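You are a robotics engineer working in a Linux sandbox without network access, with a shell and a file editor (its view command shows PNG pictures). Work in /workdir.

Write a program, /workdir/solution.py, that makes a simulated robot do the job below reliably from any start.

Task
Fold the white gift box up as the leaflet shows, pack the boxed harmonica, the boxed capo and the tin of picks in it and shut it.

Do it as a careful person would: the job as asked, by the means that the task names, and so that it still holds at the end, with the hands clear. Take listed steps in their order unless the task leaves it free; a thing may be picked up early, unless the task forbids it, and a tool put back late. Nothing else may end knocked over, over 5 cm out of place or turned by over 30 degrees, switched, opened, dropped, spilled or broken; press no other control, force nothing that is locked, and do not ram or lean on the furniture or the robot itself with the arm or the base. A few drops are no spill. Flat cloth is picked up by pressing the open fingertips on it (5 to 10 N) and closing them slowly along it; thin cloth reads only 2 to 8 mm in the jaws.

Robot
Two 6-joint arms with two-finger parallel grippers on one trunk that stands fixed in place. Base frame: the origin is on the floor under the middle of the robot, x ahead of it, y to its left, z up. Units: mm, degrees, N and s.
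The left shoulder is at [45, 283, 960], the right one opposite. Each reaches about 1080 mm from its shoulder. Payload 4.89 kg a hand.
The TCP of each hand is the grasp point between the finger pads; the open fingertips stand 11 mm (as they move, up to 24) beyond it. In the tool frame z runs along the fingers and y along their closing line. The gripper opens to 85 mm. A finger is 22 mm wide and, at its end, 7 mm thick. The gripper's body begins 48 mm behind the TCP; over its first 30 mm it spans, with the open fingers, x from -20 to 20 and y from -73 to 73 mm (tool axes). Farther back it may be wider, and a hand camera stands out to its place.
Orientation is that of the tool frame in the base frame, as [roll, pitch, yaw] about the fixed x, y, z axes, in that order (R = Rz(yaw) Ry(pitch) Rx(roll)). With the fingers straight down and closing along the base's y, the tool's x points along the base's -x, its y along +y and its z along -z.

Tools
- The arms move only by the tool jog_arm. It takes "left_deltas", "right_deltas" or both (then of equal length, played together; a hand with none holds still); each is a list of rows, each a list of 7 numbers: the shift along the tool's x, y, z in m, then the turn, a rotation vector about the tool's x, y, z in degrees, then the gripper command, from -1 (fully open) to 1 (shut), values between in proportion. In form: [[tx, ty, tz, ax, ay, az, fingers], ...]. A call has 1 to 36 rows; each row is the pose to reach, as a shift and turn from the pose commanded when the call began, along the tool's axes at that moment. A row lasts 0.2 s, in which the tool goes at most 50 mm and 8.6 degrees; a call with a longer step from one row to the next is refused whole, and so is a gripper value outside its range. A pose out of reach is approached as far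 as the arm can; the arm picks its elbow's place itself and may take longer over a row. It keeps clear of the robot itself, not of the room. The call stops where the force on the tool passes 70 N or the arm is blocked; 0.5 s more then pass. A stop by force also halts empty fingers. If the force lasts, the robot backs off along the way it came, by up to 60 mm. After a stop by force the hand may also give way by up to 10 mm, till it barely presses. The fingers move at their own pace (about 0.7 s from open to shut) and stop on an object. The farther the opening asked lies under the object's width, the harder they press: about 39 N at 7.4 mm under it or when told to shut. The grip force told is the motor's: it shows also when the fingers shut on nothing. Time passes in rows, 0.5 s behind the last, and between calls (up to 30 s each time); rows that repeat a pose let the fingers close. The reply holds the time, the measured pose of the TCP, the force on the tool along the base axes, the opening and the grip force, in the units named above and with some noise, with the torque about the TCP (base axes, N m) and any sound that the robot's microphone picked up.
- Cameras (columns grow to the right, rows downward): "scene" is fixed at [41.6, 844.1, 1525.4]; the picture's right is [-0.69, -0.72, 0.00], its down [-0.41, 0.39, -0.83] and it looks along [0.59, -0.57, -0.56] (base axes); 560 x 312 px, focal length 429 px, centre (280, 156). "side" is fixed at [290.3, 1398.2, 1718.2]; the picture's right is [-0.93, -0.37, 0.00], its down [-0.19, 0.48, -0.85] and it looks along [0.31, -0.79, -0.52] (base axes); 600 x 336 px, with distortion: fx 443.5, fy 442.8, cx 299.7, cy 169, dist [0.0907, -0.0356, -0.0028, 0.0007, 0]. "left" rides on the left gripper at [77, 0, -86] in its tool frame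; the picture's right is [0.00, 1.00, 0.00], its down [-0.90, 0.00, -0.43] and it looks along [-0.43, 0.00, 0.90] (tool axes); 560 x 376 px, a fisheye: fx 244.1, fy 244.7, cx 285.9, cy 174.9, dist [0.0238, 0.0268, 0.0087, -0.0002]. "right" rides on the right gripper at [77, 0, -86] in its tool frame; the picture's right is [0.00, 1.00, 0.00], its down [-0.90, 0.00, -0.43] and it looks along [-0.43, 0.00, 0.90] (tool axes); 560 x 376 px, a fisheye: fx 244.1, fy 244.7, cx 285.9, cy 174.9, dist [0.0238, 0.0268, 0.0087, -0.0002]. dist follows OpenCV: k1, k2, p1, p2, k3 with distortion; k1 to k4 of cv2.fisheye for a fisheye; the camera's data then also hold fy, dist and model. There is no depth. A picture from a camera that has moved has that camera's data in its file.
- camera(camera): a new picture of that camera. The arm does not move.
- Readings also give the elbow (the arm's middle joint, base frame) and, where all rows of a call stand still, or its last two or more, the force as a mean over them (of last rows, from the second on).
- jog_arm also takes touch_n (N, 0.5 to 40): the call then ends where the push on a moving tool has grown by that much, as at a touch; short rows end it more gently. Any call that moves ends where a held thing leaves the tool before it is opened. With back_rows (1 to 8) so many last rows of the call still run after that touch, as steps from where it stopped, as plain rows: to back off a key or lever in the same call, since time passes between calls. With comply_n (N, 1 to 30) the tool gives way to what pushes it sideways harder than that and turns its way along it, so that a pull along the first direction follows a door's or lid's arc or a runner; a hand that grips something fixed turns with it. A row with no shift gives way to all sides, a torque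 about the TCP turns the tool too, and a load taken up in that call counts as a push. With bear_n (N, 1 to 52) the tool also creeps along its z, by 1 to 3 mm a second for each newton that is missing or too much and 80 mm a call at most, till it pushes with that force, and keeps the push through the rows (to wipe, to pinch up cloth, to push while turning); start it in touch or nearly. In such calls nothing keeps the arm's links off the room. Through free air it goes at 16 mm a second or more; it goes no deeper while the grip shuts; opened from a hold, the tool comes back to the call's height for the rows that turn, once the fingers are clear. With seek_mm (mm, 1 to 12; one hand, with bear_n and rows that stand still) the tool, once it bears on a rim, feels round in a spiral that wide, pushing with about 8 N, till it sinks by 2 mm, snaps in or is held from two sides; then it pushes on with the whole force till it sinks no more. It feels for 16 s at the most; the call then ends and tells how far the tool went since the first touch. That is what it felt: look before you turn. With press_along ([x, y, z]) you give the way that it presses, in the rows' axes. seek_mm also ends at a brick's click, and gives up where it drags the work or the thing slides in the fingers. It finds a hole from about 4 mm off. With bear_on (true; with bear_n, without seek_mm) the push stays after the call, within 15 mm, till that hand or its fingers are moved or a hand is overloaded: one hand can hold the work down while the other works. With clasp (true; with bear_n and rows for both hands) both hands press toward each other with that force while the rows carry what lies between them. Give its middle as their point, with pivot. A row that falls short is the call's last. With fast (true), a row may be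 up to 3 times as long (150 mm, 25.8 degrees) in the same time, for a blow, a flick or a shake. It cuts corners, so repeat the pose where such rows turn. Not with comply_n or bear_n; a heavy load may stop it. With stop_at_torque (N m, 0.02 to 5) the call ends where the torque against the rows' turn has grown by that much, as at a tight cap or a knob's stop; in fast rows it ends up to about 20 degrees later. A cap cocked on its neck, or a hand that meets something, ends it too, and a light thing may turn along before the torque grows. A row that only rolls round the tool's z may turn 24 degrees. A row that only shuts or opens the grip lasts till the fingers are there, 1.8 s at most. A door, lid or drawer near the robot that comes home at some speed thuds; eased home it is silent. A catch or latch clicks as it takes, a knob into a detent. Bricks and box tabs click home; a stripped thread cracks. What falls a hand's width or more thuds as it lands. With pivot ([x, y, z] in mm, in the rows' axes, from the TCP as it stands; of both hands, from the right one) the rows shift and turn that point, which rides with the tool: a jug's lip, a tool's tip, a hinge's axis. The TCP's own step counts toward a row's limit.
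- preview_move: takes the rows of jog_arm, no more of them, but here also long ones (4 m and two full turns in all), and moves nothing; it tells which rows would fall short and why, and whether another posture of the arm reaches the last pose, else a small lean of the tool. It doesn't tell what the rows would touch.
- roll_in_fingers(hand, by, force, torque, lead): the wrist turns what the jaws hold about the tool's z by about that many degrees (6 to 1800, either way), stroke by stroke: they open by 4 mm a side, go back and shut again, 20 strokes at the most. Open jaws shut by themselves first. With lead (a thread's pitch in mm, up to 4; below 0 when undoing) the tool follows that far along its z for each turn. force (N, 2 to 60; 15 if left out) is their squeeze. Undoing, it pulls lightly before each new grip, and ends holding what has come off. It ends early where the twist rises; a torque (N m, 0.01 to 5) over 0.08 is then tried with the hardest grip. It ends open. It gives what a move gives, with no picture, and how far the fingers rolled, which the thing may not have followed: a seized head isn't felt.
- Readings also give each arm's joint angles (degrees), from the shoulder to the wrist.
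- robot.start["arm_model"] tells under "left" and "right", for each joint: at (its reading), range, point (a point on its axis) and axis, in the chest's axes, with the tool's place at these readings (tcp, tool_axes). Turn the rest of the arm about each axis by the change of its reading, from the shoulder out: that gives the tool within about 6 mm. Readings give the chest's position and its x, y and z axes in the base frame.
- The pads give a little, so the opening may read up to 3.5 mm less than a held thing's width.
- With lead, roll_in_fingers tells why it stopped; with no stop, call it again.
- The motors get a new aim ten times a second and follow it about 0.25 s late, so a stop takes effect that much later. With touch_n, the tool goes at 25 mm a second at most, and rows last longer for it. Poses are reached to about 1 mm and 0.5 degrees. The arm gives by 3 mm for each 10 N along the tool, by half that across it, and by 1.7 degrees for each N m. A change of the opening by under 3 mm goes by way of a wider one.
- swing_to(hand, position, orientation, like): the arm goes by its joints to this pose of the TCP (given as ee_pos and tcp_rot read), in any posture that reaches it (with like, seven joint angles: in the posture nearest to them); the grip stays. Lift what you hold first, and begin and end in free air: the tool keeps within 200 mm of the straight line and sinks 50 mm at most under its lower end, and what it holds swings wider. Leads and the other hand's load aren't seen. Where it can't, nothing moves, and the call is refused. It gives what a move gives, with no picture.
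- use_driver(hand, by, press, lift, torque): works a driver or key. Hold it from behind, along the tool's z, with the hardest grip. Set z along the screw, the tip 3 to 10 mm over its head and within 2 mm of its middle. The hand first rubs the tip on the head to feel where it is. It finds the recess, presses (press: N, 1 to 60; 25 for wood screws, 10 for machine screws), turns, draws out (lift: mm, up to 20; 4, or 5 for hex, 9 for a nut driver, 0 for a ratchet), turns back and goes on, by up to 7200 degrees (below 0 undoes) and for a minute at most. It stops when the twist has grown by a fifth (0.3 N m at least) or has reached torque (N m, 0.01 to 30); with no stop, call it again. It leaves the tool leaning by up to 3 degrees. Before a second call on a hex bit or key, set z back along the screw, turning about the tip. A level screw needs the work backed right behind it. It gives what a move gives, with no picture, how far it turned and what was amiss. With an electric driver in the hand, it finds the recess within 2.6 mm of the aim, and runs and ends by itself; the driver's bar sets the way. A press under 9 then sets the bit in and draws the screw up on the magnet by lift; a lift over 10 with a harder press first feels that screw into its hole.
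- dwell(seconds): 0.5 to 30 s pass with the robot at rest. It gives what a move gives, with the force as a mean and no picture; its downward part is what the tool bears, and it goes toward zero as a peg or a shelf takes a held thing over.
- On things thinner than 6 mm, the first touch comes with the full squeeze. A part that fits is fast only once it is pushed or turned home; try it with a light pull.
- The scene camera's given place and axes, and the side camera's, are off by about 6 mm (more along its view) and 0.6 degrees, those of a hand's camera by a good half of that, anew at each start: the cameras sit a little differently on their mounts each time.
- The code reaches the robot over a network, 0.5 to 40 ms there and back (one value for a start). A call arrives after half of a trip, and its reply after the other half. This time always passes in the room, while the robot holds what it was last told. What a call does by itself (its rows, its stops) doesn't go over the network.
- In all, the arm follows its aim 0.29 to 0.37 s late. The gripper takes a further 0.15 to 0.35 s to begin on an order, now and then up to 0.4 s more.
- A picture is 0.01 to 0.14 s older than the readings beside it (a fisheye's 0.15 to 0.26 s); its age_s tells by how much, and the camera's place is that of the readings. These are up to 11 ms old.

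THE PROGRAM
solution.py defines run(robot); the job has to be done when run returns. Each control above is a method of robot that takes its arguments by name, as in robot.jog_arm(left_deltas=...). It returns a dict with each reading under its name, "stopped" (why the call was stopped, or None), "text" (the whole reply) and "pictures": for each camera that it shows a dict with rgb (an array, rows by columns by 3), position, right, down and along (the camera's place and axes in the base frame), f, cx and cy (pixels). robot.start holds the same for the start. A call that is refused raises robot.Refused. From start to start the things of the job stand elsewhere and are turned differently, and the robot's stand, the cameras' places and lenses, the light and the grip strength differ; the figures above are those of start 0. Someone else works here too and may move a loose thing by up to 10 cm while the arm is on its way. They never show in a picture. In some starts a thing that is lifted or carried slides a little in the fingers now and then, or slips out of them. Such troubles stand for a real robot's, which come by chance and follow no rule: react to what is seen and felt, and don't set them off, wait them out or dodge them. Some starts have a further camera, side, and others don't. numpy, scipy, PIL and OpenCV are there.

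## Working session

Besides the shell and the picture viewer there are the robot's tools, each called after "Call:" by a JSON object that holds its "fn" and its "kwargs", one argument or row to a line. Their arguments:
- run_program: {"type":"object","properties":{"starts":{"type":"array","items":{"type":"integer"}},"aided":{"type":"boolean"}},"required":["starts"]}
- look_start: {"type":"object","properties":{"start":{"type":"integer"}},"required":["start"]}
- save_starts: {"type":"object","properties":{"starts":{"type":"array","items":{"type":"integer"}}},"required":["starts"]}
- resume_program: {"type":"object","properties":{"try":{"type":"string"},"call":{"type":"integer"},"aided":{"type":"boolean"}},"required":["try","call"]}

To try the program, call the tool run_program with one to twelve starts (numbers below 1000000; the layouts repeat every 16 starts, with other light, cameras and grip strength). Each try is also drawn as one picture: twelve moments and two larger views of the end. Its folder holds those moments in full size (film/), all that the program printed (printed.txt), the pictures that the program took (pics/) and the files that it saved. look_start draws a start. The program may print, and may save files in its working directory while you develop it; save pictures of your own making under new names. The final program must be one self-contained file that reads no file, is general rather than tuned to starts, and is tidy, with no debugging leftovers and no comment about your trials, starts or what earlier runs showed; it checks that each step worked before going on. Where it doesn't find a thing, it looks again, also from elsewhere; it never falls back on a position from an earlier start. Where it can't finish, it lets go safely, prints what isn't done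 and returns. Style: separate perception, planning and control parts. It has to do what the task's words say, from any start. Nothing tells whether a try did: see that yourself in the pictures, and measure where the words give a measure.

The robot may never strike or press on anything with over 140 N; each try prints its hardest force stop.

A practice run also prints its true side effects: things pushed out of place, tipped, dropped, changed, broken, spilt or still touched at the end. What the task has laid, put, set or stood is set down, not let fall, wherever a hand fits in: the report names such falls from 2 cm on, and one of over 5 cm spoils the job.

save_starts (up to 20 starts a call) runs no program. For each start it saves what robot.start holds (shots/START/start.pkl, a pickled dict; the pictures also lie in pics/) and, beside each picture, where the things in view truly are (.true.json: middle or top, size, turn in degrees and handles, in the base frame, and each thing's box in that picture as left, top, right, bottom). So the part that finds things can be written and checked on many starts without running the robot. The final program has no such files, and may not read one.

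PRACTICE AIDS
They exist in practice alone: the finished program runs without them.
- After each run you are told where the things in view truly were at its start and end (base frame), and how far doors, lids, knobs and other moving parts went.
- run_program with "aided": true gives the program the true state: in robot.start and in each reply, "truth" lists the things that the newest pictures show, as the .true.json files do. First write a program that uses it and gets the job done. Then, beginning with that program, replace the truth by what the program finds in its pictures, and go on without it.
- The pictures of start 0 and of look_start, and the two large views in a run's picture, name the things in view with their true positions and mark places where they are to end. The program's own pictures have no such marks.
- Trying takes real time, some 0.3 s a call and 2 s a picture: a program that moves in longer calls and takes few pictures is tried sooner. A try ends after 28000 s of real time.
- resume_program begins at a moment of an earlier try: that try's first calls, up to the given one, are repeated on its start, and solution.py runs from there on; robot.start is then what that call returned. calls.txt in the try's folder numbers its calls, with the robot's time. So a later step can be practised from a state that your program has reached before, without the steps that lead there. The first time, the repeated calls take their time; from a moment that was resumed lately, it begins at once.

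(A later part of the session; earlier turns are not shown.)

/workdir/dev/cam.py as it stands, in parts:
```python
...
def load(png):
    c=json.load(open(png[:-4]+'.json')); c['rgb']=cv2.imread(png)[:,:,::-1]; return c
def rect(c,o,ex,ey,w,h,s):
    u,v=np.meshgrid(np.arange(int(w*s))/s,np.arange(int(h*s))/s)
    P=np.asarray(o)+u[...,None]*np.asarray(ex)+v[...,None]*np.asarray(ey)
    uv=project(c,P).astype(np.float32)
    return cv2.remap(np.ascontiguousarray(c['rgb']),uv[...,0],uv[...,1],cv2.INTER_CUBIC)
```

View /workdir/v/a.png

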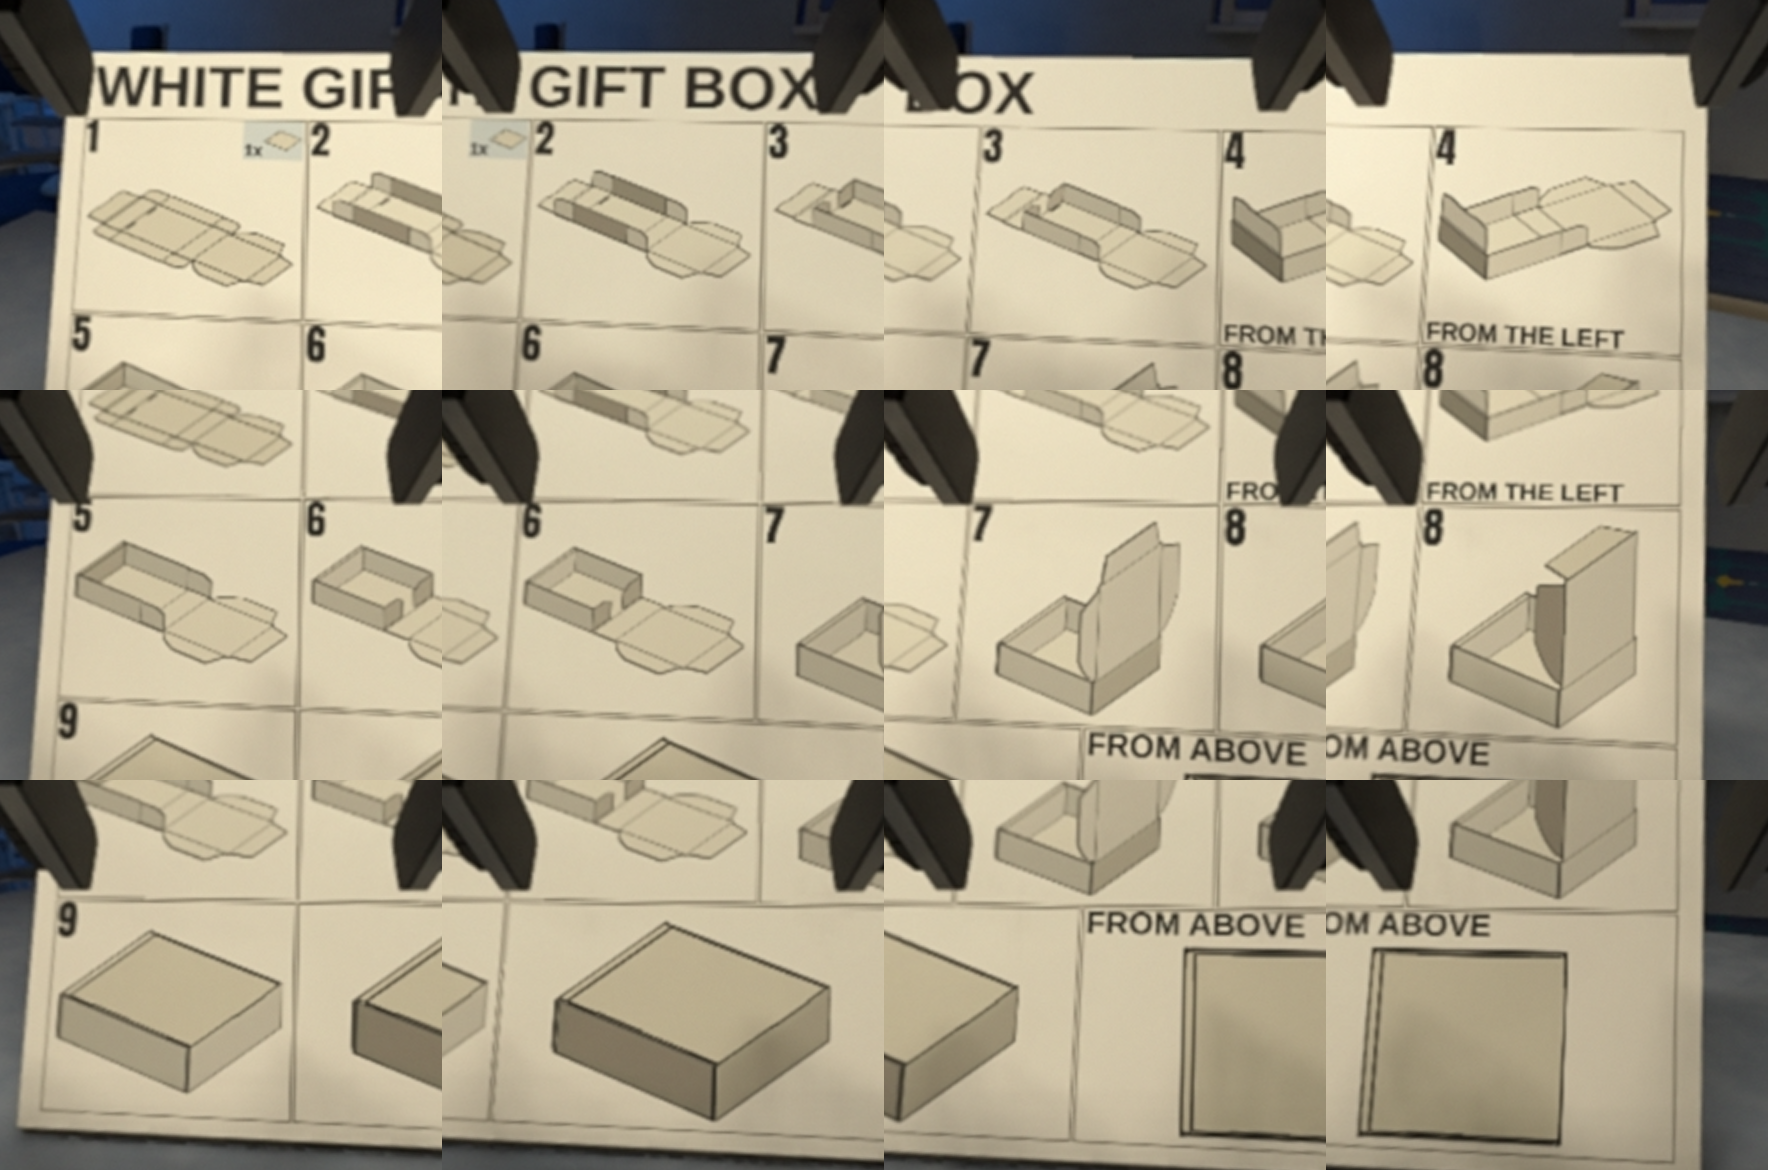

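```bash
cd /workdir; python3 - <<'E'
import sys; sys.path.insert(0,'/workdir/dev')
from cam import *
import glob
fs=sorted(glob.glob('runs/002_start3/pics/0*_right.png'))[13:]
yaw=np.radians(1.65); ex=np.array([np.cos(yaw),np.sin(yaw),0]); ey=np.array([-np.sin(yaw),np.cos(yaw),0])
o=np.array([755,-102,743.])
S=3
out=[]
for f,y0 in ((fs[0],-220),(fs[2],60),(fs[1],-60),(fs[3],160)):
    c=load(f)
    im=rect(c,o+ey*y0-ex*150,ey,ex,200,300,S).copy()
    for y in range(y0,y0+200,20):
        cv2.line(im,((y-y0)*S,0),((y-y0)*S,10),(255,0,0),1); cv2.putText(im,str(y),((y-y0)*S,22),0,0.4,(255,0,0),1)
    for x in range(-140,150,20):
        cv2.line(im,(0,(x+150)*S),(10,(x+150)*S),(255,0,0),1); cv2.putText(im,str(x),(12,(x+150)*S+4),0,0.4,(255,0,0),1)
    out.append(im)
cv2.imwrite('v/a.png',np.hstack([out[0],out[1],out[3]])[:,:,::-1])
E
```

```text
(no output)
```

View /workdir/v/a.png

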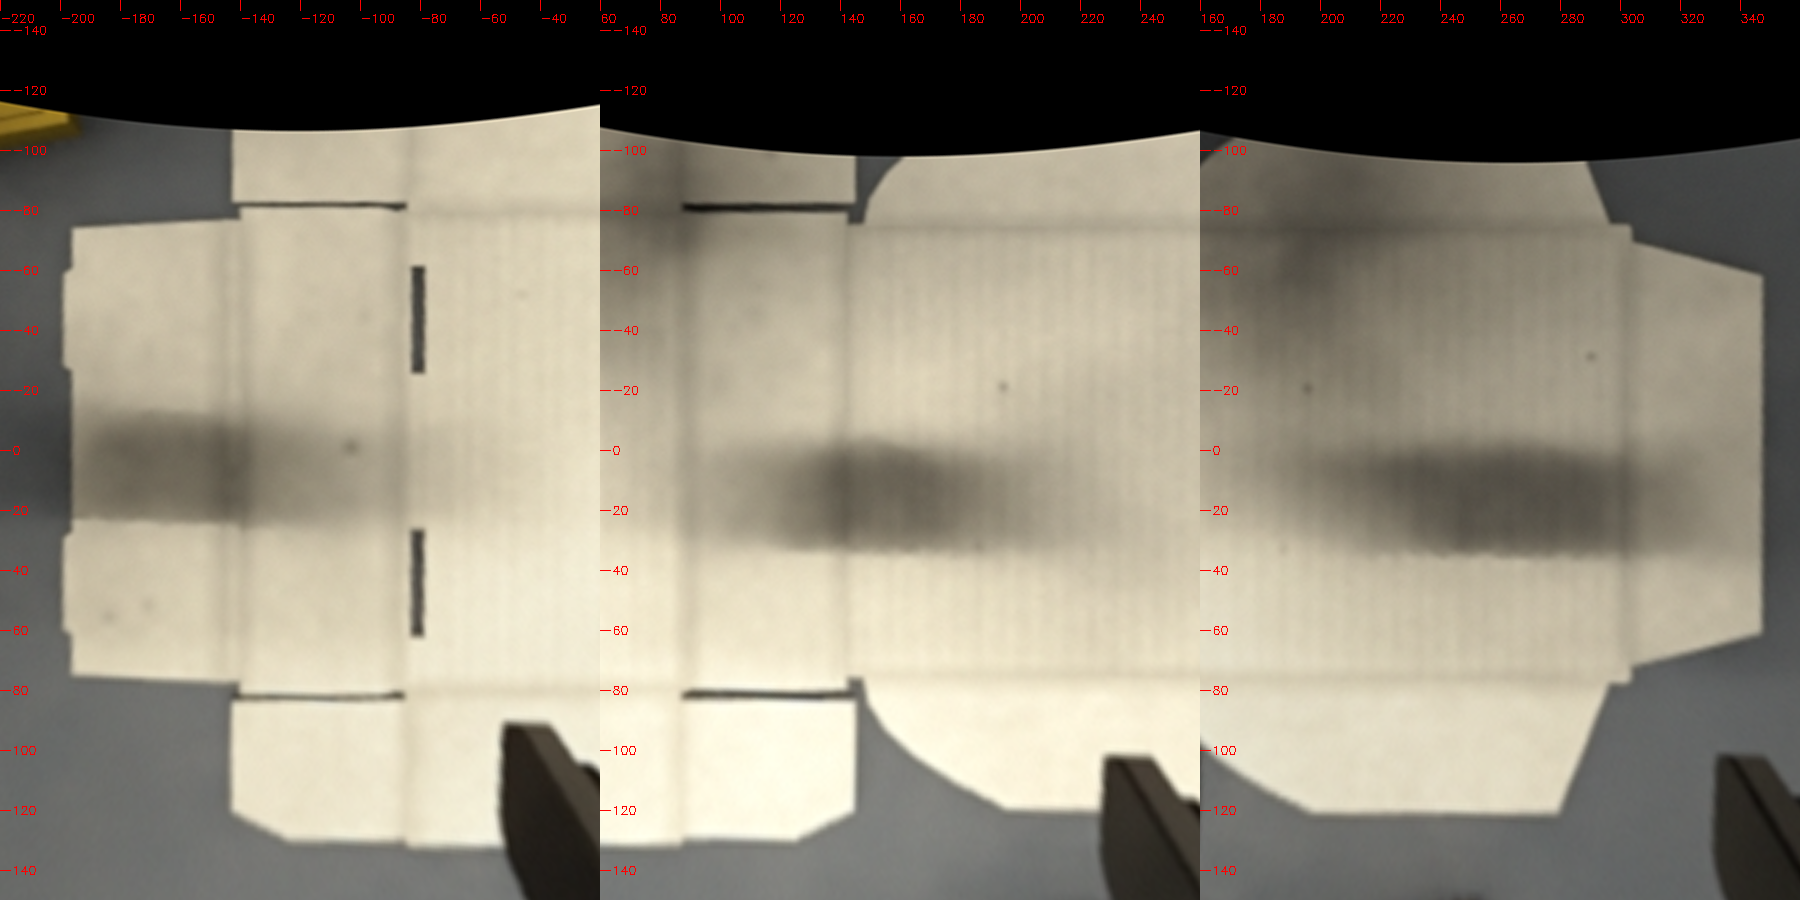

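```bash
cd /workdir; pip list 2>/dev/null | head -40; cat > solution.py <<'E'
import numpy as np, pickle
from scipy.spatial.transform import Rotation as Rot, Slerp
def pose(r,h): return np.array(r[h+'_ee_pos'],float), Rot.from_euler('xyz',r[h+'_tcp_rot'],degrees=True).as_matrix()
STD=('time_s','left_','right_','chest','left joints','right joints')
def extra(r): return [l for l in r['text'].split('\n') if not l.startswith(STD)]
class C:
    def __init__(s,robot): s.r=robot; s.last=robot.start; s.cmd={h:pose(s.last,h) for h in('left','right')}
    def go(s,h,p,R,g=-1,step=40,hold=2,sync=False,**kw):
        if sync: s.cmd[h]=pose(s.last,h)
        p0,R0=s.cmd[h]; p=np.array(p,float)
        rv=Rot.from_matrix(R0.T@R).as_rotvec(degrees=True); d=R0.T@(p-p0)
        n=int(max(np.linalg.norm(d)/step,np.linalg.norm(rv)/8))+1
        rows=[list(d*k/n/1000)+list(rv*k/n)+[g] for k in range(1,n+1)]
        rows+=[rows[-1]]*hold
        s.last=s.r.jog_arm(**{h+'_deltas':rows},**kw); s.cmd[h]=(p,R)
        r=s.last
        print(r['time_s'],h,p.round(1),r[h+'_ee_pos'],r[h+'_tcp_rot'],r[h+'_wrist_force'],r[h+'_gripper_width'],r['stopped'],extra(r))
        return s.last
    def dwell(s,t=.5):
        s.last=r=s.r.dwell(seconds=t); print('dwell',r['time_s'],[ (r[h+'_ee_pos'],r[h+'_wrist_force']) for h in('left','right')],extra(r))
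def run(robot):
    c=C(robot)
    Rd=np.diag([-1.,1,-1])
    Rz=lambda a: Rot.from_euler('z',a,degrees=True).as_matrix()
    c.go('right',[760,-300,850],Rd,1); c.dwell(1)
    c.go('left',[760,-60,850],Rd,1); c.dwell(1)
    print(c.last['text'])
    c.go('left',[760,-60,790],Rd,1,sync=True)
    r=c.go('left',[760,-60,750],Rd,1,touch_n=3,step=5,hold=0); print(r['text']); c.dwell(1)
    r=c.go('left',pose(c.last,'left')[0],Rd,1,sync=True,bear_n=10,bear_on=True); print(r['text']); c.dwell(1)
    for y in (-260,-220,-190,-160,-140,-120,-100):
        c.go('right',[760,y,800],Rd,1,sync=True)
    robot.camera(camera='scene');robot.camera(camera='side')
    c.go('right',[760,-260,800],Rd,1,sync=True)
    c.go('right',[600,-260,800],Rd,1,sync=True)
    for y in (-200,-160,-120,-80,-60):
        c.go('right',[600,y,800],Rd,1,sync=True)
    robot.camera(camera='scene');robot.camera(camera='side')
    print(c.last['text'])
    print(robot.preview_move(right_deltas=[[0,0.05,0,0,0,0,1],[0,0.1,0,0,0,0,1],[0,0.2,0,0,0,0,1]]))
E
```

```text
(no output)
```

Call:
{"fn": "run_program", "kwargs": {
  "starts": [3]
}}

```text
start 3: the program ran to its end; ended at 34 s after 28 calls; force stops 0; side effects: fan box is still touched; picture: runs/003_start3/film.png
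truly, at the start (base frame, mm): white gift box middle [755.0, -102.0, 741.0], turned 2.0 degrees; boxed harmonica middle [786.0, 318.0, 750.0], turned -90.0 degrees; white gift box inside top [755.0, -100.0, 743.0], turned 2.0 degrees; boxed capo middle [643.0, -340.0, 749.0], turned 12.0 degrees; tin of picks middle [680.0, 300.0, 748.0], turned 13.0 degrees; white gift box lid flap middle [746.0, 223.0, 741.0], turned to -0.0 degrees (shut 90.0, open 0.0); white gift box lid middle [749.0, 119.0, 741.0], turned to 0.0 degrees (shut 90.0, open 0.0); white gift box left lid wing middle [651.0, 120.0, 741.0], turned to 0.0 degrees (shut 90.0, open 0.0); white gift box left front ear middle [650.0, -217.0, 741.0], turned to -0.0 degrees (shut 90.0, open 0.0); white gift box right lid wing middle [846.0, 125.0, 741.0], turned to 0.0 degrees (shut 90.0, open 0.0); white gift box wall top middle [759.0, -245.0, 741.0], turned to -0.0 degrees (shut 90.0, open 0.0); white gift box inner wall middle [760.0, -274.0, 741.0], turned to -0.0 degrees (shut 90.0, open 0.0); white gift box front wall middle [758.0, -215.0, 741.0], turned to -0.0 degrees (shut 90.0, open 0.0); white gift box left side middle [647.0, -105.0, 741.0], turned to -0.0 degrees (shut 90.0, open 0.0); white gift box back wall middle [752.0, 11.0, 741.0], turned to -0.0 degrees (shut 90.0, open 0.0); white gift box left back ear middle [644.0, 8.0, 741.0], turned to 0.0 degrees (shut 90.0, open 0.0)
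truly, at the end (base frame, mm): white gift box middle [756.0, -101.0, 741.0], turned 2.0 degrees; boxed harmonica middle [786.0, 318.0, 750.0], turned -90.0 degrees; white gift box inside top [756.0, -100.0, 743.0], turned 2.0 degrees; boxed capo middle [643.0, -340.0, 749.0], turned 12.0 degrees; tin of picks middle [680.0, 300.0, 748.0], turned 13.0 degrees; white gift box back wall middle [753.0, 12.0, 741.0], turned to 0.0 degrees (shut 90.0, open 0.0); white gift box left side middle [648.0, -104.0, 742.0], turned to 0.1 degrees (shut 90.0, open 0.0); white gift box left back ear middle [645.0, 8.0, 742.0], turned to 0.1 degrees (shut 90.0, open 0.0); white gift box right side middle [864.0, -99.0, 742.0], turned to 0.1 degrees (shut 90.0, open 0.0); white gift box right back ear middle [861.0, 14.0, 742.0], turned to 0.1 degrees (shut 90.0, open 0.0); white gift box front wall middle [759.0, -215.0, 742.0], turned to 0.1 degrees (shut 90.0, open 0.0); white gift box left front ear middle [651.0, -217.0, 742.0], turned to -0.0 degrees (shut 90.0, open 0.0); white gift box lid middle [750.0, 120.0, 741.0], turned to -0.0 degrees (shut 90.0, open 0.0); white gift box wall top middle [760.0, -245.0, 742.0], turned to 0.0 degrees (shut 90.0, open 0.0); white gift box right front ear middle [867.0, -211.0, 742.0], turned to -0.0 degrees (shut 90.0, open 0.0); white gift box left lid wing middle [652.0, 121.0, 742.0], turned to 0.0 degrees (shut 90.0, open 0.0)
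truly, parts that move: white gift box lid flap turns from 90 (shut) to 0 (open) degrees: -0 at the start, -0 to -0 on the way, -0 at the end; white gift box lid turns from 90 (shut) to 0 (open) degrees: 0 at the start, 0 to 0 on the way, -0 at the end; white gift box left lid wing turns from 90 (shut) to 0 (open) degrees: 0 at the start, 0 to 0 on the way, 0 at the end; white gift box left front ear turns from 90 (shut) to 0 (open) degrees: -0 at the start, -0 to -0 on the way, -0 at the end; white gift box right lid wing turns from 90 (shut) to 0 (open) degrees: 0 at the start, 0 to 0 on the way, 0 at the end; white gift box wall top turns from 90 (shut) to 0 (open) degrees: -0 at the start, -0 to -0 on the way, 0 at the end; white gift box inner wall turns from 90 (shut) to 0 (open) degrees: -0 at the start, -0 to -0 on the way, 0 at the end; white gift box front wall turns from 90 (shut) to 0 (open) degrees: -0 at the start, -0 to 0.1 on the way, 0.1 at the end
nd out of reach, approached as far as the arm can: row 1 (row 1: the arm would meet the other arm; short by 25.0 mm and 1.0 degrees)']
25.6 right [ 760. -260.  800.] [760.5, -250.9, 801.9] [-178.5, -0.2, -179.9] [-0.6, -0.1, 0.1] 0.0 None []
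27.6 right [ 600. -260.  800.] [598.7, -260.3, 801.4] [180.0, 0.2, -179.9] [-0.1, -0.3, 0.2] 0.0 None []
29.0 right [ 600. -200.  800.] [600.2, -200.1, 798.7] [-179.9, -0.2, 180.0] [-0.2, 0.2, 0.3] 0.0 None []
30.5 right [ 600. -160.  800.] [600.7, -160.4, 799.7] [-179.8, 0.2, 180.0] [-0.3, 0.4, -0.2] 0.0 None []
31.9 right [ 600. -120.  800.] [599.8, -119.8, 799.5] [179.7, -0.1, -180.0] [-0.9, -0.5, -0.3] 0.0 None []
33.1 right [600. -80. 800.] [600.8, -79.7, 801.2] [-179.8, -0.2, -180.0] [0.8, 0.0, -0.9] 0.0 None []
34.0 right [600. -60. 800.] [600.4, -70.2, 800.4] [-179.8, -0.2, -180.0] [0.5, -0.3, -0.3] 0.0 None ['right hand out of reach, approached as far as the arm can: row 1 (row 1: the arm would meet the other arm; short by 10.0 mm and 0.0 degrees)']
time_s: 34.0
left_ee_pos: [761.1, -61.5, 766.6]
left_tcp_rot: [-180.0, 0.2, 179.6]
left_wrist_force: [-2.6, 1.7, 9.7]
left_still pressing with: 10
left_wrist_torque: [0.02, 0.07, -0.02]
left_gripper_width: 0.0
left_grip_force: 30.5
left_joint angles: [25.4, 62.4, 0.0, 49.9, 112.5, 90.1, 25.1]
left_elbow: [396.0, 252.0, 1156.5]
right_ee_pos: [600.4, -70.2, 800.4]
right_tcp_rot: [-179.8, -0.2, -180.0]
right_wrist_force: [0.5, -0.3, -0.3]
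right_wrist_torque: [0.0, 0.0, -0.04]
right_gripper_width: 0.0
right_grip_force: 30.7
right_joint angles: [20.9, 34.9, 0.0, 97.8, 132.4, 90.1, 21.0]
right_elbow: [282.9, -328.3, 1309.8]
right hand out of reach, approached as far as the arm can: row 1 (row 1: the arm would meet the other arm; short by 10.0 mm and 0.0 degrees)
right joints allow a turn about the tool's z of: [150.0, -190.0]
chest position: [-0.2, 0.1, 959.9]
chest axes: [[1.0, 0.0, 0.0003], [0.0, 1.0, -0.0001], [-0.0003, 0.0001, 1.0]]
{'stopped': None, 'text': 'right hand would fall short: row 1, 2, 3 (row 1: the arm would meet the other arm; short by 50.0 mm and 0.0 degrees; no clear posture reaches the last pose from here; it does with the tool turned by [11.0, -11.0, 0.0] degrees about the base axes)', 'right hand would fall short': 'row 1, 2, 3 (row 1: the arm would meet the other arm; short by 50.0 mm and 0.0 degrees; no clear posture reaches the last pose from here; it does with the tool turned by [11.0, -11.0, 0.0] degrees about the base axes)', 'pictures': {}}
```

```bash
cd /workdir; pip list 2>/dev/null | head -40; grep -v -E '^(right_|chest|left_(elbow|joint|grip))' runs/003_start3/printed.txt | head -70 | cut -c1-330; ls runs/003_start3/pics; python3 -c "
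import cv2,glob,numpy as np
fs=sorted(glob.glob('runs/003_start3/pics/*_s*.png'))[2:]
ims=[cv2.resize(cv2.imread(f),(840,470)) for f in fs]
cv2.imwrite('v/a.png',np.vstack([np.hstack(ims[:2]),np.hstack(ims[2:4])]))"
```

```text
2.2 right [ 760. -300.  850.] [759.1, -298.0, 848.1] [-179.8, 0.2, 180.0] [-0.5, 0.7, 0.1] 0.0 None []
dwell 3.8 [([700.5, 227.0, 1001.0], [-0.7, -0.6, 0.2]), ([759.1, -297.9, 848.3], [-0.3, 0.3, -0.1])] []
6.6 left [760. -60. 850.] [758.8, -59.1, 848.6] [179.9, 0.2, -179.9] [0.1, 0.0, -0.7] 0.0 None []
dwell 8.1 [([758.7, -59.0, 848.4], [-0.4, 0.4, 0.0]), ([759.9, -298.5, 848.6], [0.8, -0.1, 0.2])] []
time_s: 8.1
left_ee_pos: [758.7, -59.0, 848.4]
left_tcp_rot: [179.9, 0.2, -179.9]
left_wrist_force: [-0.4, 0.4, 0.0]
left_mean force: [-0.08, 0.06, -0.09]
left_wrist_torque: [0.0, -0.02, 0.02]
9.6 left [760. -60. 790.] [760.6, -61.4, 790.5] [-179.8, -0.3, -179.9] [-0.4, 0.7, -0.9] 0.0 None []
11.6 left [760. -60. 750.] [761.2, -61.5, 766.9] [-179.8, -0.3, -179.9] [-0.6, -0.6, 1.0] 0.0 stopped in row 8 (left hand): the force on the tool changed by as much as was asked; the commanded pose now lies on the row's line, as far along as the tool got ["stopped in row 8 (left hand): the force on the tool changed by as much as
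time_s: 11.6
left_ee_pos: [761.2, -61.5, 766.9]
left_tcp_rot: [-179.8, -0.3, -179.9]
left_wrist_force: [-0.6, -0.6, 1.0]
left_wrist_torque: [0.01, 0.0, 0.01]
left joints allow a turn about the tool's z of: [200.0, -150.0]
stopped in row 8 (left hand): the force on the tool changed by as much as was asked; the commanded pose now lies on the row's line, as far along as the tool got
dwell 13.2 [([760.2, -60.9, 767.0], [-0.2, -0.3, 0.1]), ([759.9, -298.6, 848.6], [-0.3, 0.6, -0.1])] []
14.4 left [760.2 -60.9 767. ] [760.9, -61.7, 766.7] [179.9, 0.3, 179.6] [-3.2, 2.0, 10.8] 0.0 None []
time_s: 14.4
left_ee_pos: [760.9, -61.7, 766.7]
left_tcp_rot: [179.9, 0.3, 179.6]
left_wrist_force: [-3.2, 2.0, 10.8]
left_mean force: [-3.37, 2.13, 10.36]
left_still pressing with: 10
left_wrist_torque: [0.04, 0.12, 0.05]
left joints allow a turn about the tool's z of: [200.0, -150.0]
dwell 15.9 [([760.9, -61.7, 766.7], [-3.2, 2.7, 10.8]), ([759.6, -298.6, 848.9], [-0.3, -0.6, -0.2])] []
17.3 right [ 760. -260.  800.] [759.8, -258.5, 800.0] [-179.8, 0.2, 180.0] [0.4, 0.3, 0.0] 0.0 None []
18.6 right [ 760. -220.  800.] [758.6, -221.0, 799.2] [180.0, -0.2, 180.0] [0.0, 0.1, 0.1] 0.0 None []
19.8 right [ 760. -190.  800.] [761.2, -190.0, 799.9] [179.7, -0.1, -180.0] [0.3, 0.2, 0.2] 0.0 None []
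21.0 right [ 760. -160.  800.] [759.2, -160.9, 800.6] [-179.7, 0.2, 179.9] [-0.4, -0.1, -1.1] 0.0 None []
22.2 right [ 760. -140.  800.] [762.3, -148.7, 802.1] [178.2, 0.0, -180.0] [-1.3, -26.1, 4.6] 0.0 None []
23.1 right [ 760. -120.  800.] [762.3, -148.7, 802.1] [178.2, 0.0, -180.0] [-1.8, -25.4, 4.5] 0.0 None ['right hand out of reach, approached as far as the arm can: row 1 (row 1: the arm would meet the other arm; short by 29.0 mm and 2.0 degrees)']
23.9 right [ 760. -100.  800.] [762.3, -148.7, 802.0] [178.2, 0.0, -180.0] [-1.9, -26.3, 4.9] 0.0 None ['right hand out of reach, approached as far as the arm can: row 1 (row 1: the arm would meet the other arm; short by 25.0 mm and 1.0 degrees)']
25.6 right [ 760. -260.  800.] [760.5, -250.9, 801.9] [-178.5, -0.2, -179.9] [-0.6, -0.1, 0.1] 0.0 None []
27.6 right [ 600. -260.  800.] [598.7, -260.3, 801.4] [180.0, 0.2, -179.9] [-0.1, -0.3, 0.2] 0.0 None []
29.0 right [ 600. -200.  800.] [600.2, -200.1, 798.7] [-179.9, -0.2, 180.0] [-0.2, 0.2, 0.3] 0.0 None []
30.5 right [ 600. -160.  800.] [600.7, -160.4, 799.7] [-179.8, 0.2, 180.0] [-0.3, 0.4, -0.2] 0.0 None []
31.9 right [ 600. -120.  800.] [599.8, -119.8, 799.5] [179.7, -0.1, -180.0] [-0.9, -0.5, -0.3] 0.0 None []
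33.1 right [600. -80. 800.] [600.8, -79.7, 801.2] [-179.8, -0.2, -180.0] [0.8, 0.0, -0.9] 0.0 None []
34.0 right [600. -60. 800.] [600.4, -70.2, 800.4] [-179.8, -0.2, -180.0] [0.5, -0.3, -0.3] 0.0 None ['right hand out of reach, approached as far as the arm can: row 1 (row 1: the arm would meet the other arm; short by 10.0 mm and 0.0 degrees)']
time_s: 34.0
left_ee_pos: [761.1, -61.5, 766.6]
left_tcp_rot: [-180.0, 0.2, 179.6]
left_wrist_force: [-2.6, 1.7, 9.7]
left_still pressing with: 10
left_wrist_torque: [0.02, 0.07, -0.02]
right hand out of reach, approached as far as the arm can: row 1 (row 1: the arm would meet the other arm; short by 10.0 mm and 0.0 degrees)
right joints allow a turn about the tool's z of: [150.0, -190.0]
{'stopped': None, 'text': 'right hand would fall short: row 1, 2, 3 (row 1: the arm would meet the other arm; short by 50.0 mm and 0.0 degrees; no clear posture reaches the last pose from here; it does with the tool turned by [11.0, -11.0, 0.0] degrees about the base axes)', 'right hand would fall short': 'row 1, 2, 3 (row 1: th
000_left.json
000_left.png
000_right.json
000_right.png
000_scene.json
000_scene.png
000_side.json
000_side.png
021_scene.json
021_scene.png
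022_side.json
022_side.png
031_scene.json
031_scene.png
032_side.json
032_side.png
```

View /workdir/v/a.png

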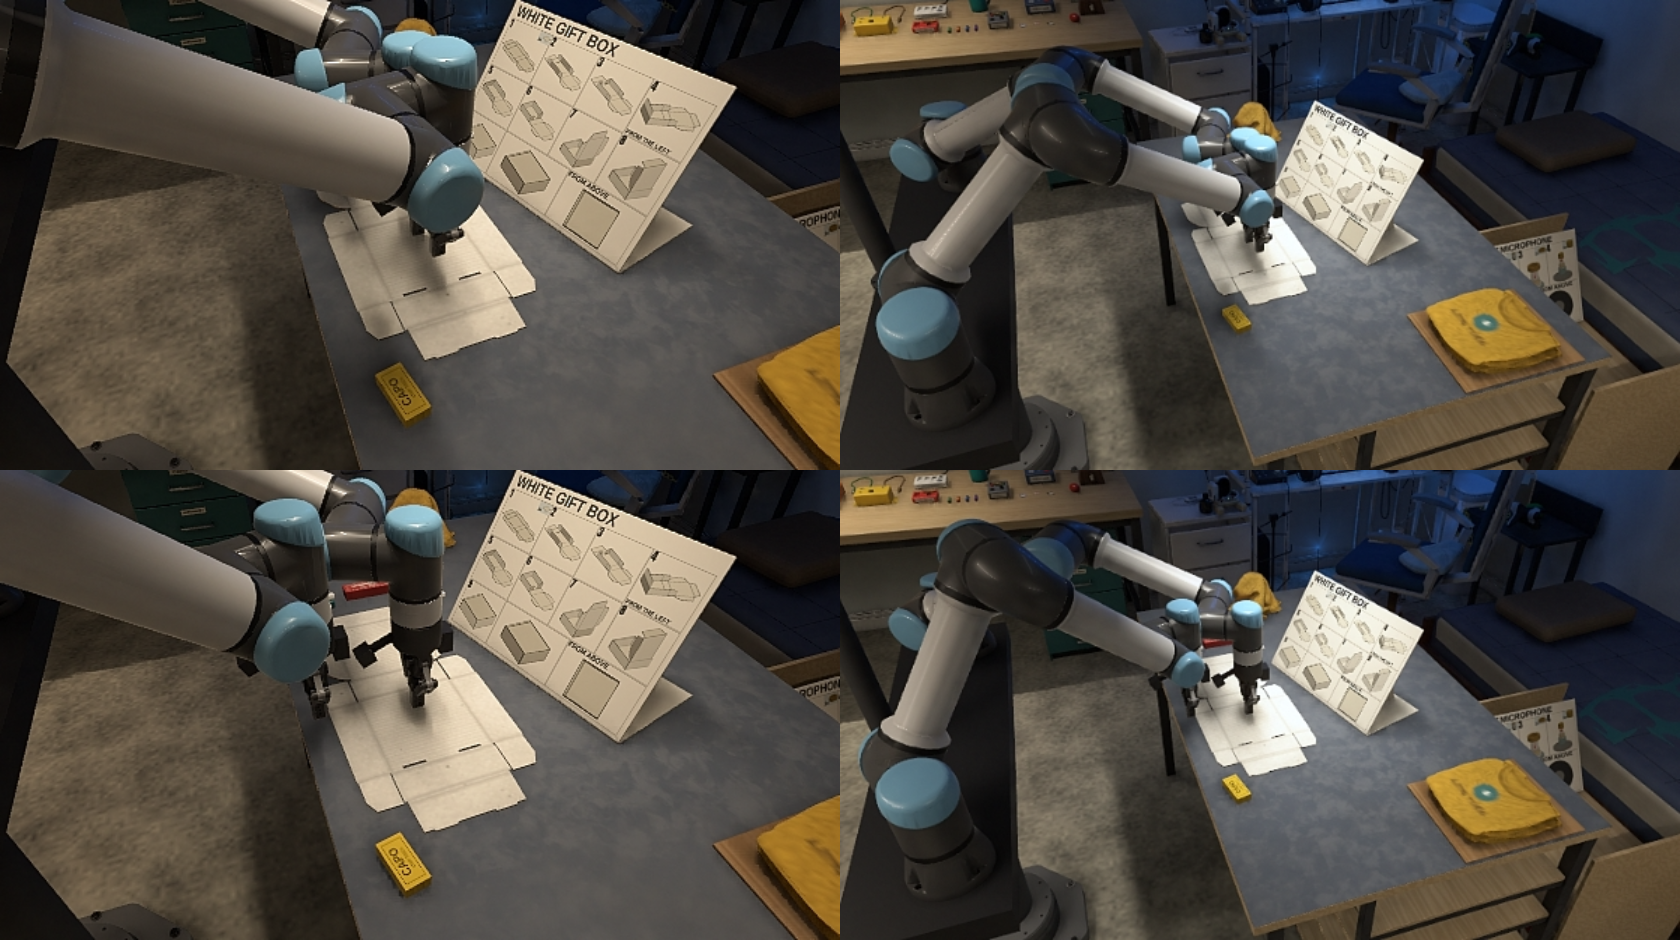

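```bash
cd /workdir; cat > dev/lib0.py <<'E'
import numpy as np, pickle, cv2
from scipy.spatial.transform import Rotation as Rot, Slerp
HANDS=('left','right')
def pose(r,h): return np.array(r[h+'_ee_pos'],float), Rot.from_euler('xyz',r[h+'_tcp_rot'],degrees=True).as_matrix()
STD=('time_s','left_','right_','chest','left joints','right joints','truth')
def extra(r): return [l for l in r['text'].split('\n') if not l.startswith(STD)]
def Rz(a): return Rot.from_euler('z',a,degrees=True).as_matrix()
def Rx(a): return Rot.from_euler('x',a,degrees=True).as_matrix()
def Ry(a): return Rot.from_euler('y',a,degrees=True).as_matrix()
RD=np.diag([-1.,1,-1])
def tiplen(w): return 11+13*np.sqrt(max(0,1-(w/85)**2))
def gcmd(w): return float(np.clip(1-2*w/85,-1,1))
class C:
    def __init__(s,robot,o=(0,0,0),yaw=0):
        s.r=robot; s.last=robot.start; s.cmd={h:pose(s.last,h) for h in HANDS}
        s.w={h:(0 if s.last[h+'_gripper_width']<1 else min(85,s.last[h+'_gripper_width'])) for h in HANDS}
        s.frame(o,yaw); s.L=24
    def frame(s,o,yaw): s.o=np.array(o,float); s.B=Rz(yaw)
    def tip(s,h):
        p,R=pose(s.last,h); return s.B.T@(p+R[:,2]*s.L-s.o)
    def force(s,h): return s.B.T@np.array(s.last.get(h+'_mean force',s.last[h+'_wrist_force']))
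    def rows(s,h,path,step,w):
        p0,R0=s.cmd[h]; out=[]; pp,Rp=p0,R0
        for wp in path:
            R=s.B@wp[1]; p=s.o+s.B@np.array(wp[0],float)-R[:,2]*s.L
            if len(wp)>2: w=wp[2]
            rv=Rot.from_matrix(Rp.T@R).as_rotvec(degrees=True)
            n=int(max(np.linalg.norm(p-pp)/step,np.linalg.norm(rv)/8.3))+1
            for k in range(1,n+1):
                out.append((pp+(p-pp)*k/n,Rp@Rot.from_rotvec(rv*k/n,degrees=True).as_matrix(),w))
            pp,Rp=p,R
        return out
    def go(s,h,path,w=None,step=40,hold=1,**kw): return s.both({h:path},{h:w},step,hold,**kw)
    def both(s,paths,ws={},step=40,hold=1,quiet=False,**kw):
        P={h:s.rows(h,paths[h],step,s.w[h] if ws.get(h) is None else ws[h]) for h in paths}
        n=max(len(v) for v in P.values())+hold
        for h in P: P[h]+=[P[h][-1]]*(n-len(P[h]))
        for i in range(0,n,36):
            a={}
            for h in P:
                p0,R0=s.cmd[h]
                a[h+'_deltas']=[[*(R0.T@(p-p0)/1000),*Rot.from_matrix(R0.T@R).as_rotvec(degrees=True),gcmd(w)] for p,R,w in P[h][i:i+36]]
                a[h+'_deltas']=[[float(x) for x in r] for r in a[h+'_deltas']]
            r=s.last=s.r.jog_arm(**a,**kw)
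            bad=r['stopped'] or 'out of reach' in r['text'] or 'bear_n' in kw
            for h in P:
                p,R,w=P[h][min(n,i+36)-1]; s.w[h]=w
                s.cmd[h]=pose(r,h) if bad else (p,R)
            if r['stopped']: break
        if not quiet:
          for h in P:
            print('%.1f'%r['time_s'],h,'want',np.round(paths[h][-1][0],1),'tip',s.tip(h).round(1),'F',s.force(h).round(1),'w',r[h+'_gripper_width'],[e[:150] for e in extra(r)])
        return r
    def dwell(s,t=.5):
        s.last=r=s.r.dwell(seconds=t); print('dwell',r['time_s'],[(s.tip(h).round(1).tolist(),s.force(h).round(2).tolist()) for h in HANDS],extra(r))
    def look(s,*cams,show=True):
        T={}
        for c in cams:
            r=s.r.camera(camera=c)
            tr=r.get('truth') or []
            if isinstance(tr,dict): tr=tr['things']
            for t in tr: T[t['name']]=t
        s.T=T
        if show: print('   truth',{n[15:]:t['now'] for n,t in T.items() if 'now' in t and abs(t['now'])>.5},[(T[n]['centre'],T[n]['yaw'],T[n]['tilt']) for n in ['white gift box'] if n in T])
        return T
E
cat > dev/e1.py <<'E'
def run(robot):
    c=C(robot,(755,-102,740),1.65)
    print(type(robot.start['truth']))
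    RL=Rx(-20)@RD
    c.go('right',[((-150,-150,150),RD)],w=0,hold=8)
    for k in range(3): c.go('right',[((-150,-150,150),RD)],hold=3)
    for k in range(1,5): c.go('right',[((-150,-150,150-k*.5),RD)],hold=3)
    for k in range(1,5): c.go('right',[((-150+k*10,-150,148),RD)],hold=0)
    c.go('left',[((20,60,100),RL),((20,60,15),RL)],w=0)
    c.go('left',[((20,60,0),RL)],touch_n=3,step=5,hold=0)
    c.go('left',[(c.tip('left'),RL)],bear_n=15,bear_on=True,hold=3)
    R=RD
    c.go('right',[((-152,-40,60),R),((-152,-40,12),R)])
    c.go('right',[((-152,-40,-5),R)],touch_n=3,step=5,hold=0)
    z=c.tip('right')[2]
    c.go('right',[((-152,-40,z+.7),R)])
    c.go('right',[((-140,-40,z+.7),R)],touch_n=3,step=2,hold=0)
    c.dwell()
    x=c.tip('right')[0]
    c.go('right',[((x+.8,-40,z+.7),R)])
    for dz,dx in ((3,1),(7,1.5),(12,3),(16,6)):
        c.go('right',[((x+dx,-40,dz),R)],step=3,hold=2); c.look('scene')
    for xx,zz in((-130,16),(-120,22),(-110,28),(-100,32),(-95,35)):
        c.go('right',[((xx,-40,zz),R)],step=6,hold=3); c.look('scene')
    c.go('right',[((-150,-40,35),R)],step=20); c.look('scene'); c.dwell(3); c.look('scene'); c.dwell(20); c.look('scene')
E
cat dev/lib0.py dev/e1.py > solution.py
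cat > dev/p <<'E'
#!/bin/bash
d=$(ls -d /workdir/runs/*/ | tail -1); echo $d; cut -c1-${1:-260} $d/printed.txt
E
chmod +x dev/p
```

```text
(no output)
```

Call:
{"fn": "run_program", "kwargs": {
  "starts": [3],
  "aided": true
}}

```text
start 3: the program ran to its end; ended at 70 s after 45 calls; force stops 0; side effects: fan box is still touched; picture: runs/004_start3/film.png
truly, at the start (base frame, mm): white gift box middle [755.0, -102.0, 741.0], turned 2.0 degrees; boxed harmonica middle [786.0, 318.0, 750.0], turned -90.0 degrees; white gift box inside top [755.0, -100.0, 743.0], turned 2.0 degrees; boxed capo middle [643.0, -340.0, 749.0], turned 12.0 degrees; tin of picks middle [680.0, 300.0, 748.0], turned 13.0 degrees; white gift box lid flap middle [746.0, 223.0, 741.0], turned to -0.0 degrees (shut 90.0, open 0.0); white gift box lid middle [749.0, 119.0, 741.0], turned to 0.0 degrees (shut 90.0, open 0.0); white gift box left lid wing middle [651.0, 120.0, 741.0], turned to 0.0 degrees (shut 90.0, open 0.0); white gift box left front ear middle [650.0, -217.0, 741.0], turned to -0.0 degrees (shut 90.0, open 0.0); white gift box right lid wing middle [846.0, 125.0, 741.0], turned to 0.0 degrees (shut 90.0, open 0.0); white gift box wall top middle [759.0, -245.0, 741.0], turned to -0.0 degrees (shut 90.0, open 0.0); white gift box inner wall middle [760.0, -274.0, 741.0], turned to -0.0 degrees (shut 90.0, open 0.0); white gift box front wall middle [758.0, -215.0, 741.0], turned to -0.0 degrees (shut 90.0, open 0.0); white gift box left side middle [647.0, -105.0, 741.0], turned to -0.0 degrees (shut 90.0, open 0.0); white gift box back wall middle [752.0, 11.0, 741.0], turned to -0.0 degrees (shut 90.0, open 0.0); white gift box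 left back ear middle [644.0, 8.0, 741.0], turned to 0.0 degrees (shut 90.0, open 0.0)
truly, at the end (base frame, mm): white gift box middle [756.0, -104.0, 741.0], turned 2.0 degrees; boxed harmonica middle [786.0, 318.0, 750.0], turned -90.0 degrees; white gift box inside top [756.0, -103.0, 743.0], turned 2.0 degrees; boxed capo middle [643.0, -340.0, 749.0], turned 12.0 degrees; tin of picks middle [680.0, 300.0, 748.0], turned 13.0 degrees; white gift box back wall middle [753.0, 9.0, 741.0], turned to 0.1 degrees (shut 90.0, open 0.0); white gift box left side middle [648.0, -108.0, 742.0], turned to 0.0 degrees (shut 90.0, open 0.0); white gift box right back ear middle [861.0, 11.0, 742.0], turned to 0.1 degrees (shut 90.0, open 0.0); white gift box left front ear middle [651.0, -220.0, 742.0], turned to -0.0 degrees (shut 90.0, open 0.0); white gift box right side middle [864.0, -101.0, 742.0], turned to 0.1 degrees (shut 90.0, open 0.0); white gift box left back ear middle [645.0, 5.0, 742.0], turned to 0.1 degrees (shut 90.0, open 0.0); white gift box lid middle [750.0, 117.0, 742.0], turned to -0.0 degrees (shut 90.0, open 0.0); white gift box right lid wing middle [847.0, 123.0, 741.0], turned to 0.0 degrees (shut 90.0, open 0.0); white gift box front wall middle [759.0, -218.0, 742.0], turned to -0.0 degrees (shut 90.0, open 0.0); white gift box wall top middle [760.0, -248.0, 742.0], turned to -0.0 degrees (shut 90.0, open 0.0); white gift box left lid wing middle [652.0, 117.0, 742.0], turned to -0.0 degrees (shut 90.0, open 0.0)
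truly, parts that move: white gift box lid flap turns from 90 (shut) to 0 (open) degrees: -0 at the start, -0 to -0 on the way, -0 at the end; white gift box lid turns from 90 (shut) to 0 (open) degrees: 0 at the start, 0 to 0 on the way, -0 at the end; white gift box left lid wing turns from 90 (shut) to 0 (open) degrees: 0 at the start, 0 to 0 on the way, -0 at the end; white gift box left front ear turns from 90 (shut) to 0 (open) degrees: -0 at the start, -0 to -0 on the way, -0 at the end; white gift box right lid wing turns from 90 (shut) to 0 (open) degrees: 0 at the start, 0 to 0 on the way, 0 at the end; white gift box wall top turns from 90 (shut) to 0 (open) degrees: -0 at the start, -0 to -0 on the way, -0 at the end; white gift box inner wall turns from 90 (shut) to 0 (open) degrees: -0 at the start, -0 to -0 on the way, -0 at the end; white gift box front wall turns from 90 (shut) to 0 (open) degrees: -0 at the start, -0 to -0 on the way, -0 at the end
 -40   12] tip [-152.4  -40.3   12.9] F [-0.4  0.5 -0.2] w 0.0 []
25.9 right want [-152  -40   -5] tip [-153.2  -40.3   -0.2] F [0.1 0.8 0.5] w 0.0 ["stopped in row 4 (right hand): the force on the tool changed by as much as was asked; the commanded pose now lies on the row's line, as far along as t"]
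26.9 right want [-152.   -40.     0.5] tip [-151.3  -39.9    0.5] F [-0.5 -0.4 -0.1] w 0.0 []
28.1 right want [-140.   -40.     0.5] tip [-149.1  -39.3    0.5] F [-0.7 -0.1 -0.2] w 0.0 ["stopped in row 3 (right hand): the force on the tool changed by as much as was asked; the commanded pose now lies on the row's line, as far along as t"]
dwell 29.1 [([21.4, 57.9, 3.3], [-1.58, 4.31, 13.36]), ([-149.2, -39.3, 0.5], [-0.11, 0.0, -0.05])] []
30.2 right want [-148.4  -40.     0.5] tip [-148.   -40.8    0.6] F [-0.4  1.4  0.1] w 0.0 []
31.4 right want [-148.2  -40.     3. ] tip [-148.4  -40.6    2.3] F [-0.1 -0.  -0.1] w 0.0 []
   truth {} [([756.0, -104.0, 741.0], 2.0, 0)]
32.9 right want [-147.7  -40.     7. ] tip [-147.1  -41.1    6. ] F [ 0.  -0.1  0.1] w 0.0 []
   truth {} [([756.0, -104.0, 741.0], 2.0, 0)]
34.3 right want [-146.2  -40.    12. ] tip [-146.1  -41.7   11.6] F [ 0.  -0.3  0. ] w 0.0 []
   truth {} [([756.0, -104.0, 741.0], 2.0, 0)]
35.8 right want [-143.2  -40.    16. ] tip [-143.4  -40.9   16.2] F [-0.1 -0.2  0.1] w 0.0 []
   truth {} [([756.0, -104.0, 741.0], 2.0, 0)]
37.6 right want [-130  -40   16] tip [-129.9  -41.3   16.1] F [0.4 0.3 0. ] w 0.0 []
   truth {} [([756.0, -104.0, 741.0], 2.0, 0)]
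39.3 right want [-120  -40   22] tip [-119.8  -41.2   22. ] F [-0.  0. -0.] w 0.0 []
   truth {} [([756.0, -104.0, 741.0], 2.0, 0)]
40.9 right want [-110  -40   28] tip [-110.5  -41.4   28.2] F [ 0.2 -0.3 -0.1] w 0.0 []
   truth {} [([756.0, -104.0, 741.0], 2.0, 0)]
42.6 right want [-100  -40   32] tip [-99.4 -40.2  31.7] F [ 0.1 -0.1 -0. ] w 0.0 []
   truth {} [([756.0, -104.0, 741.0], 2.0, 0)]
44.0 right want [-95 -40  35] tip [-94.7 -41.2  34.2] F [ 0.  -0.1 -0.4] w 0.0 []
   truth {} [([756.0, -104.0, 741.0], 2.0, 0)]
45.5 right want [-150  -40   35] tip [-150.1  -41.7   35.3] F [-0.4  0.1  0.8] w 0.0 []
   truth {} [([756.0, -104.0, 741.0], 2.0, 0)]
dwell 49.0 [([21.6, 57.7, 3.2], [-0.38, 2.11, 14.82]), ([-150.1, -41.6, 35.1], [-0.11, 0.06, 0.04])] []
   truth {} [([756.0, -104.0, 741.0], 2.0, 0)]
dwell 69.6 [([21.4, 57.3, 3.3], [-0.29, 1.96, 14.76]), ([-150.1, -41.6, 35.1], [0.04, 0.02, 0.05])] []
   truth {} [([756.0, -104.0, 741.0], 2.0, 0)]
```

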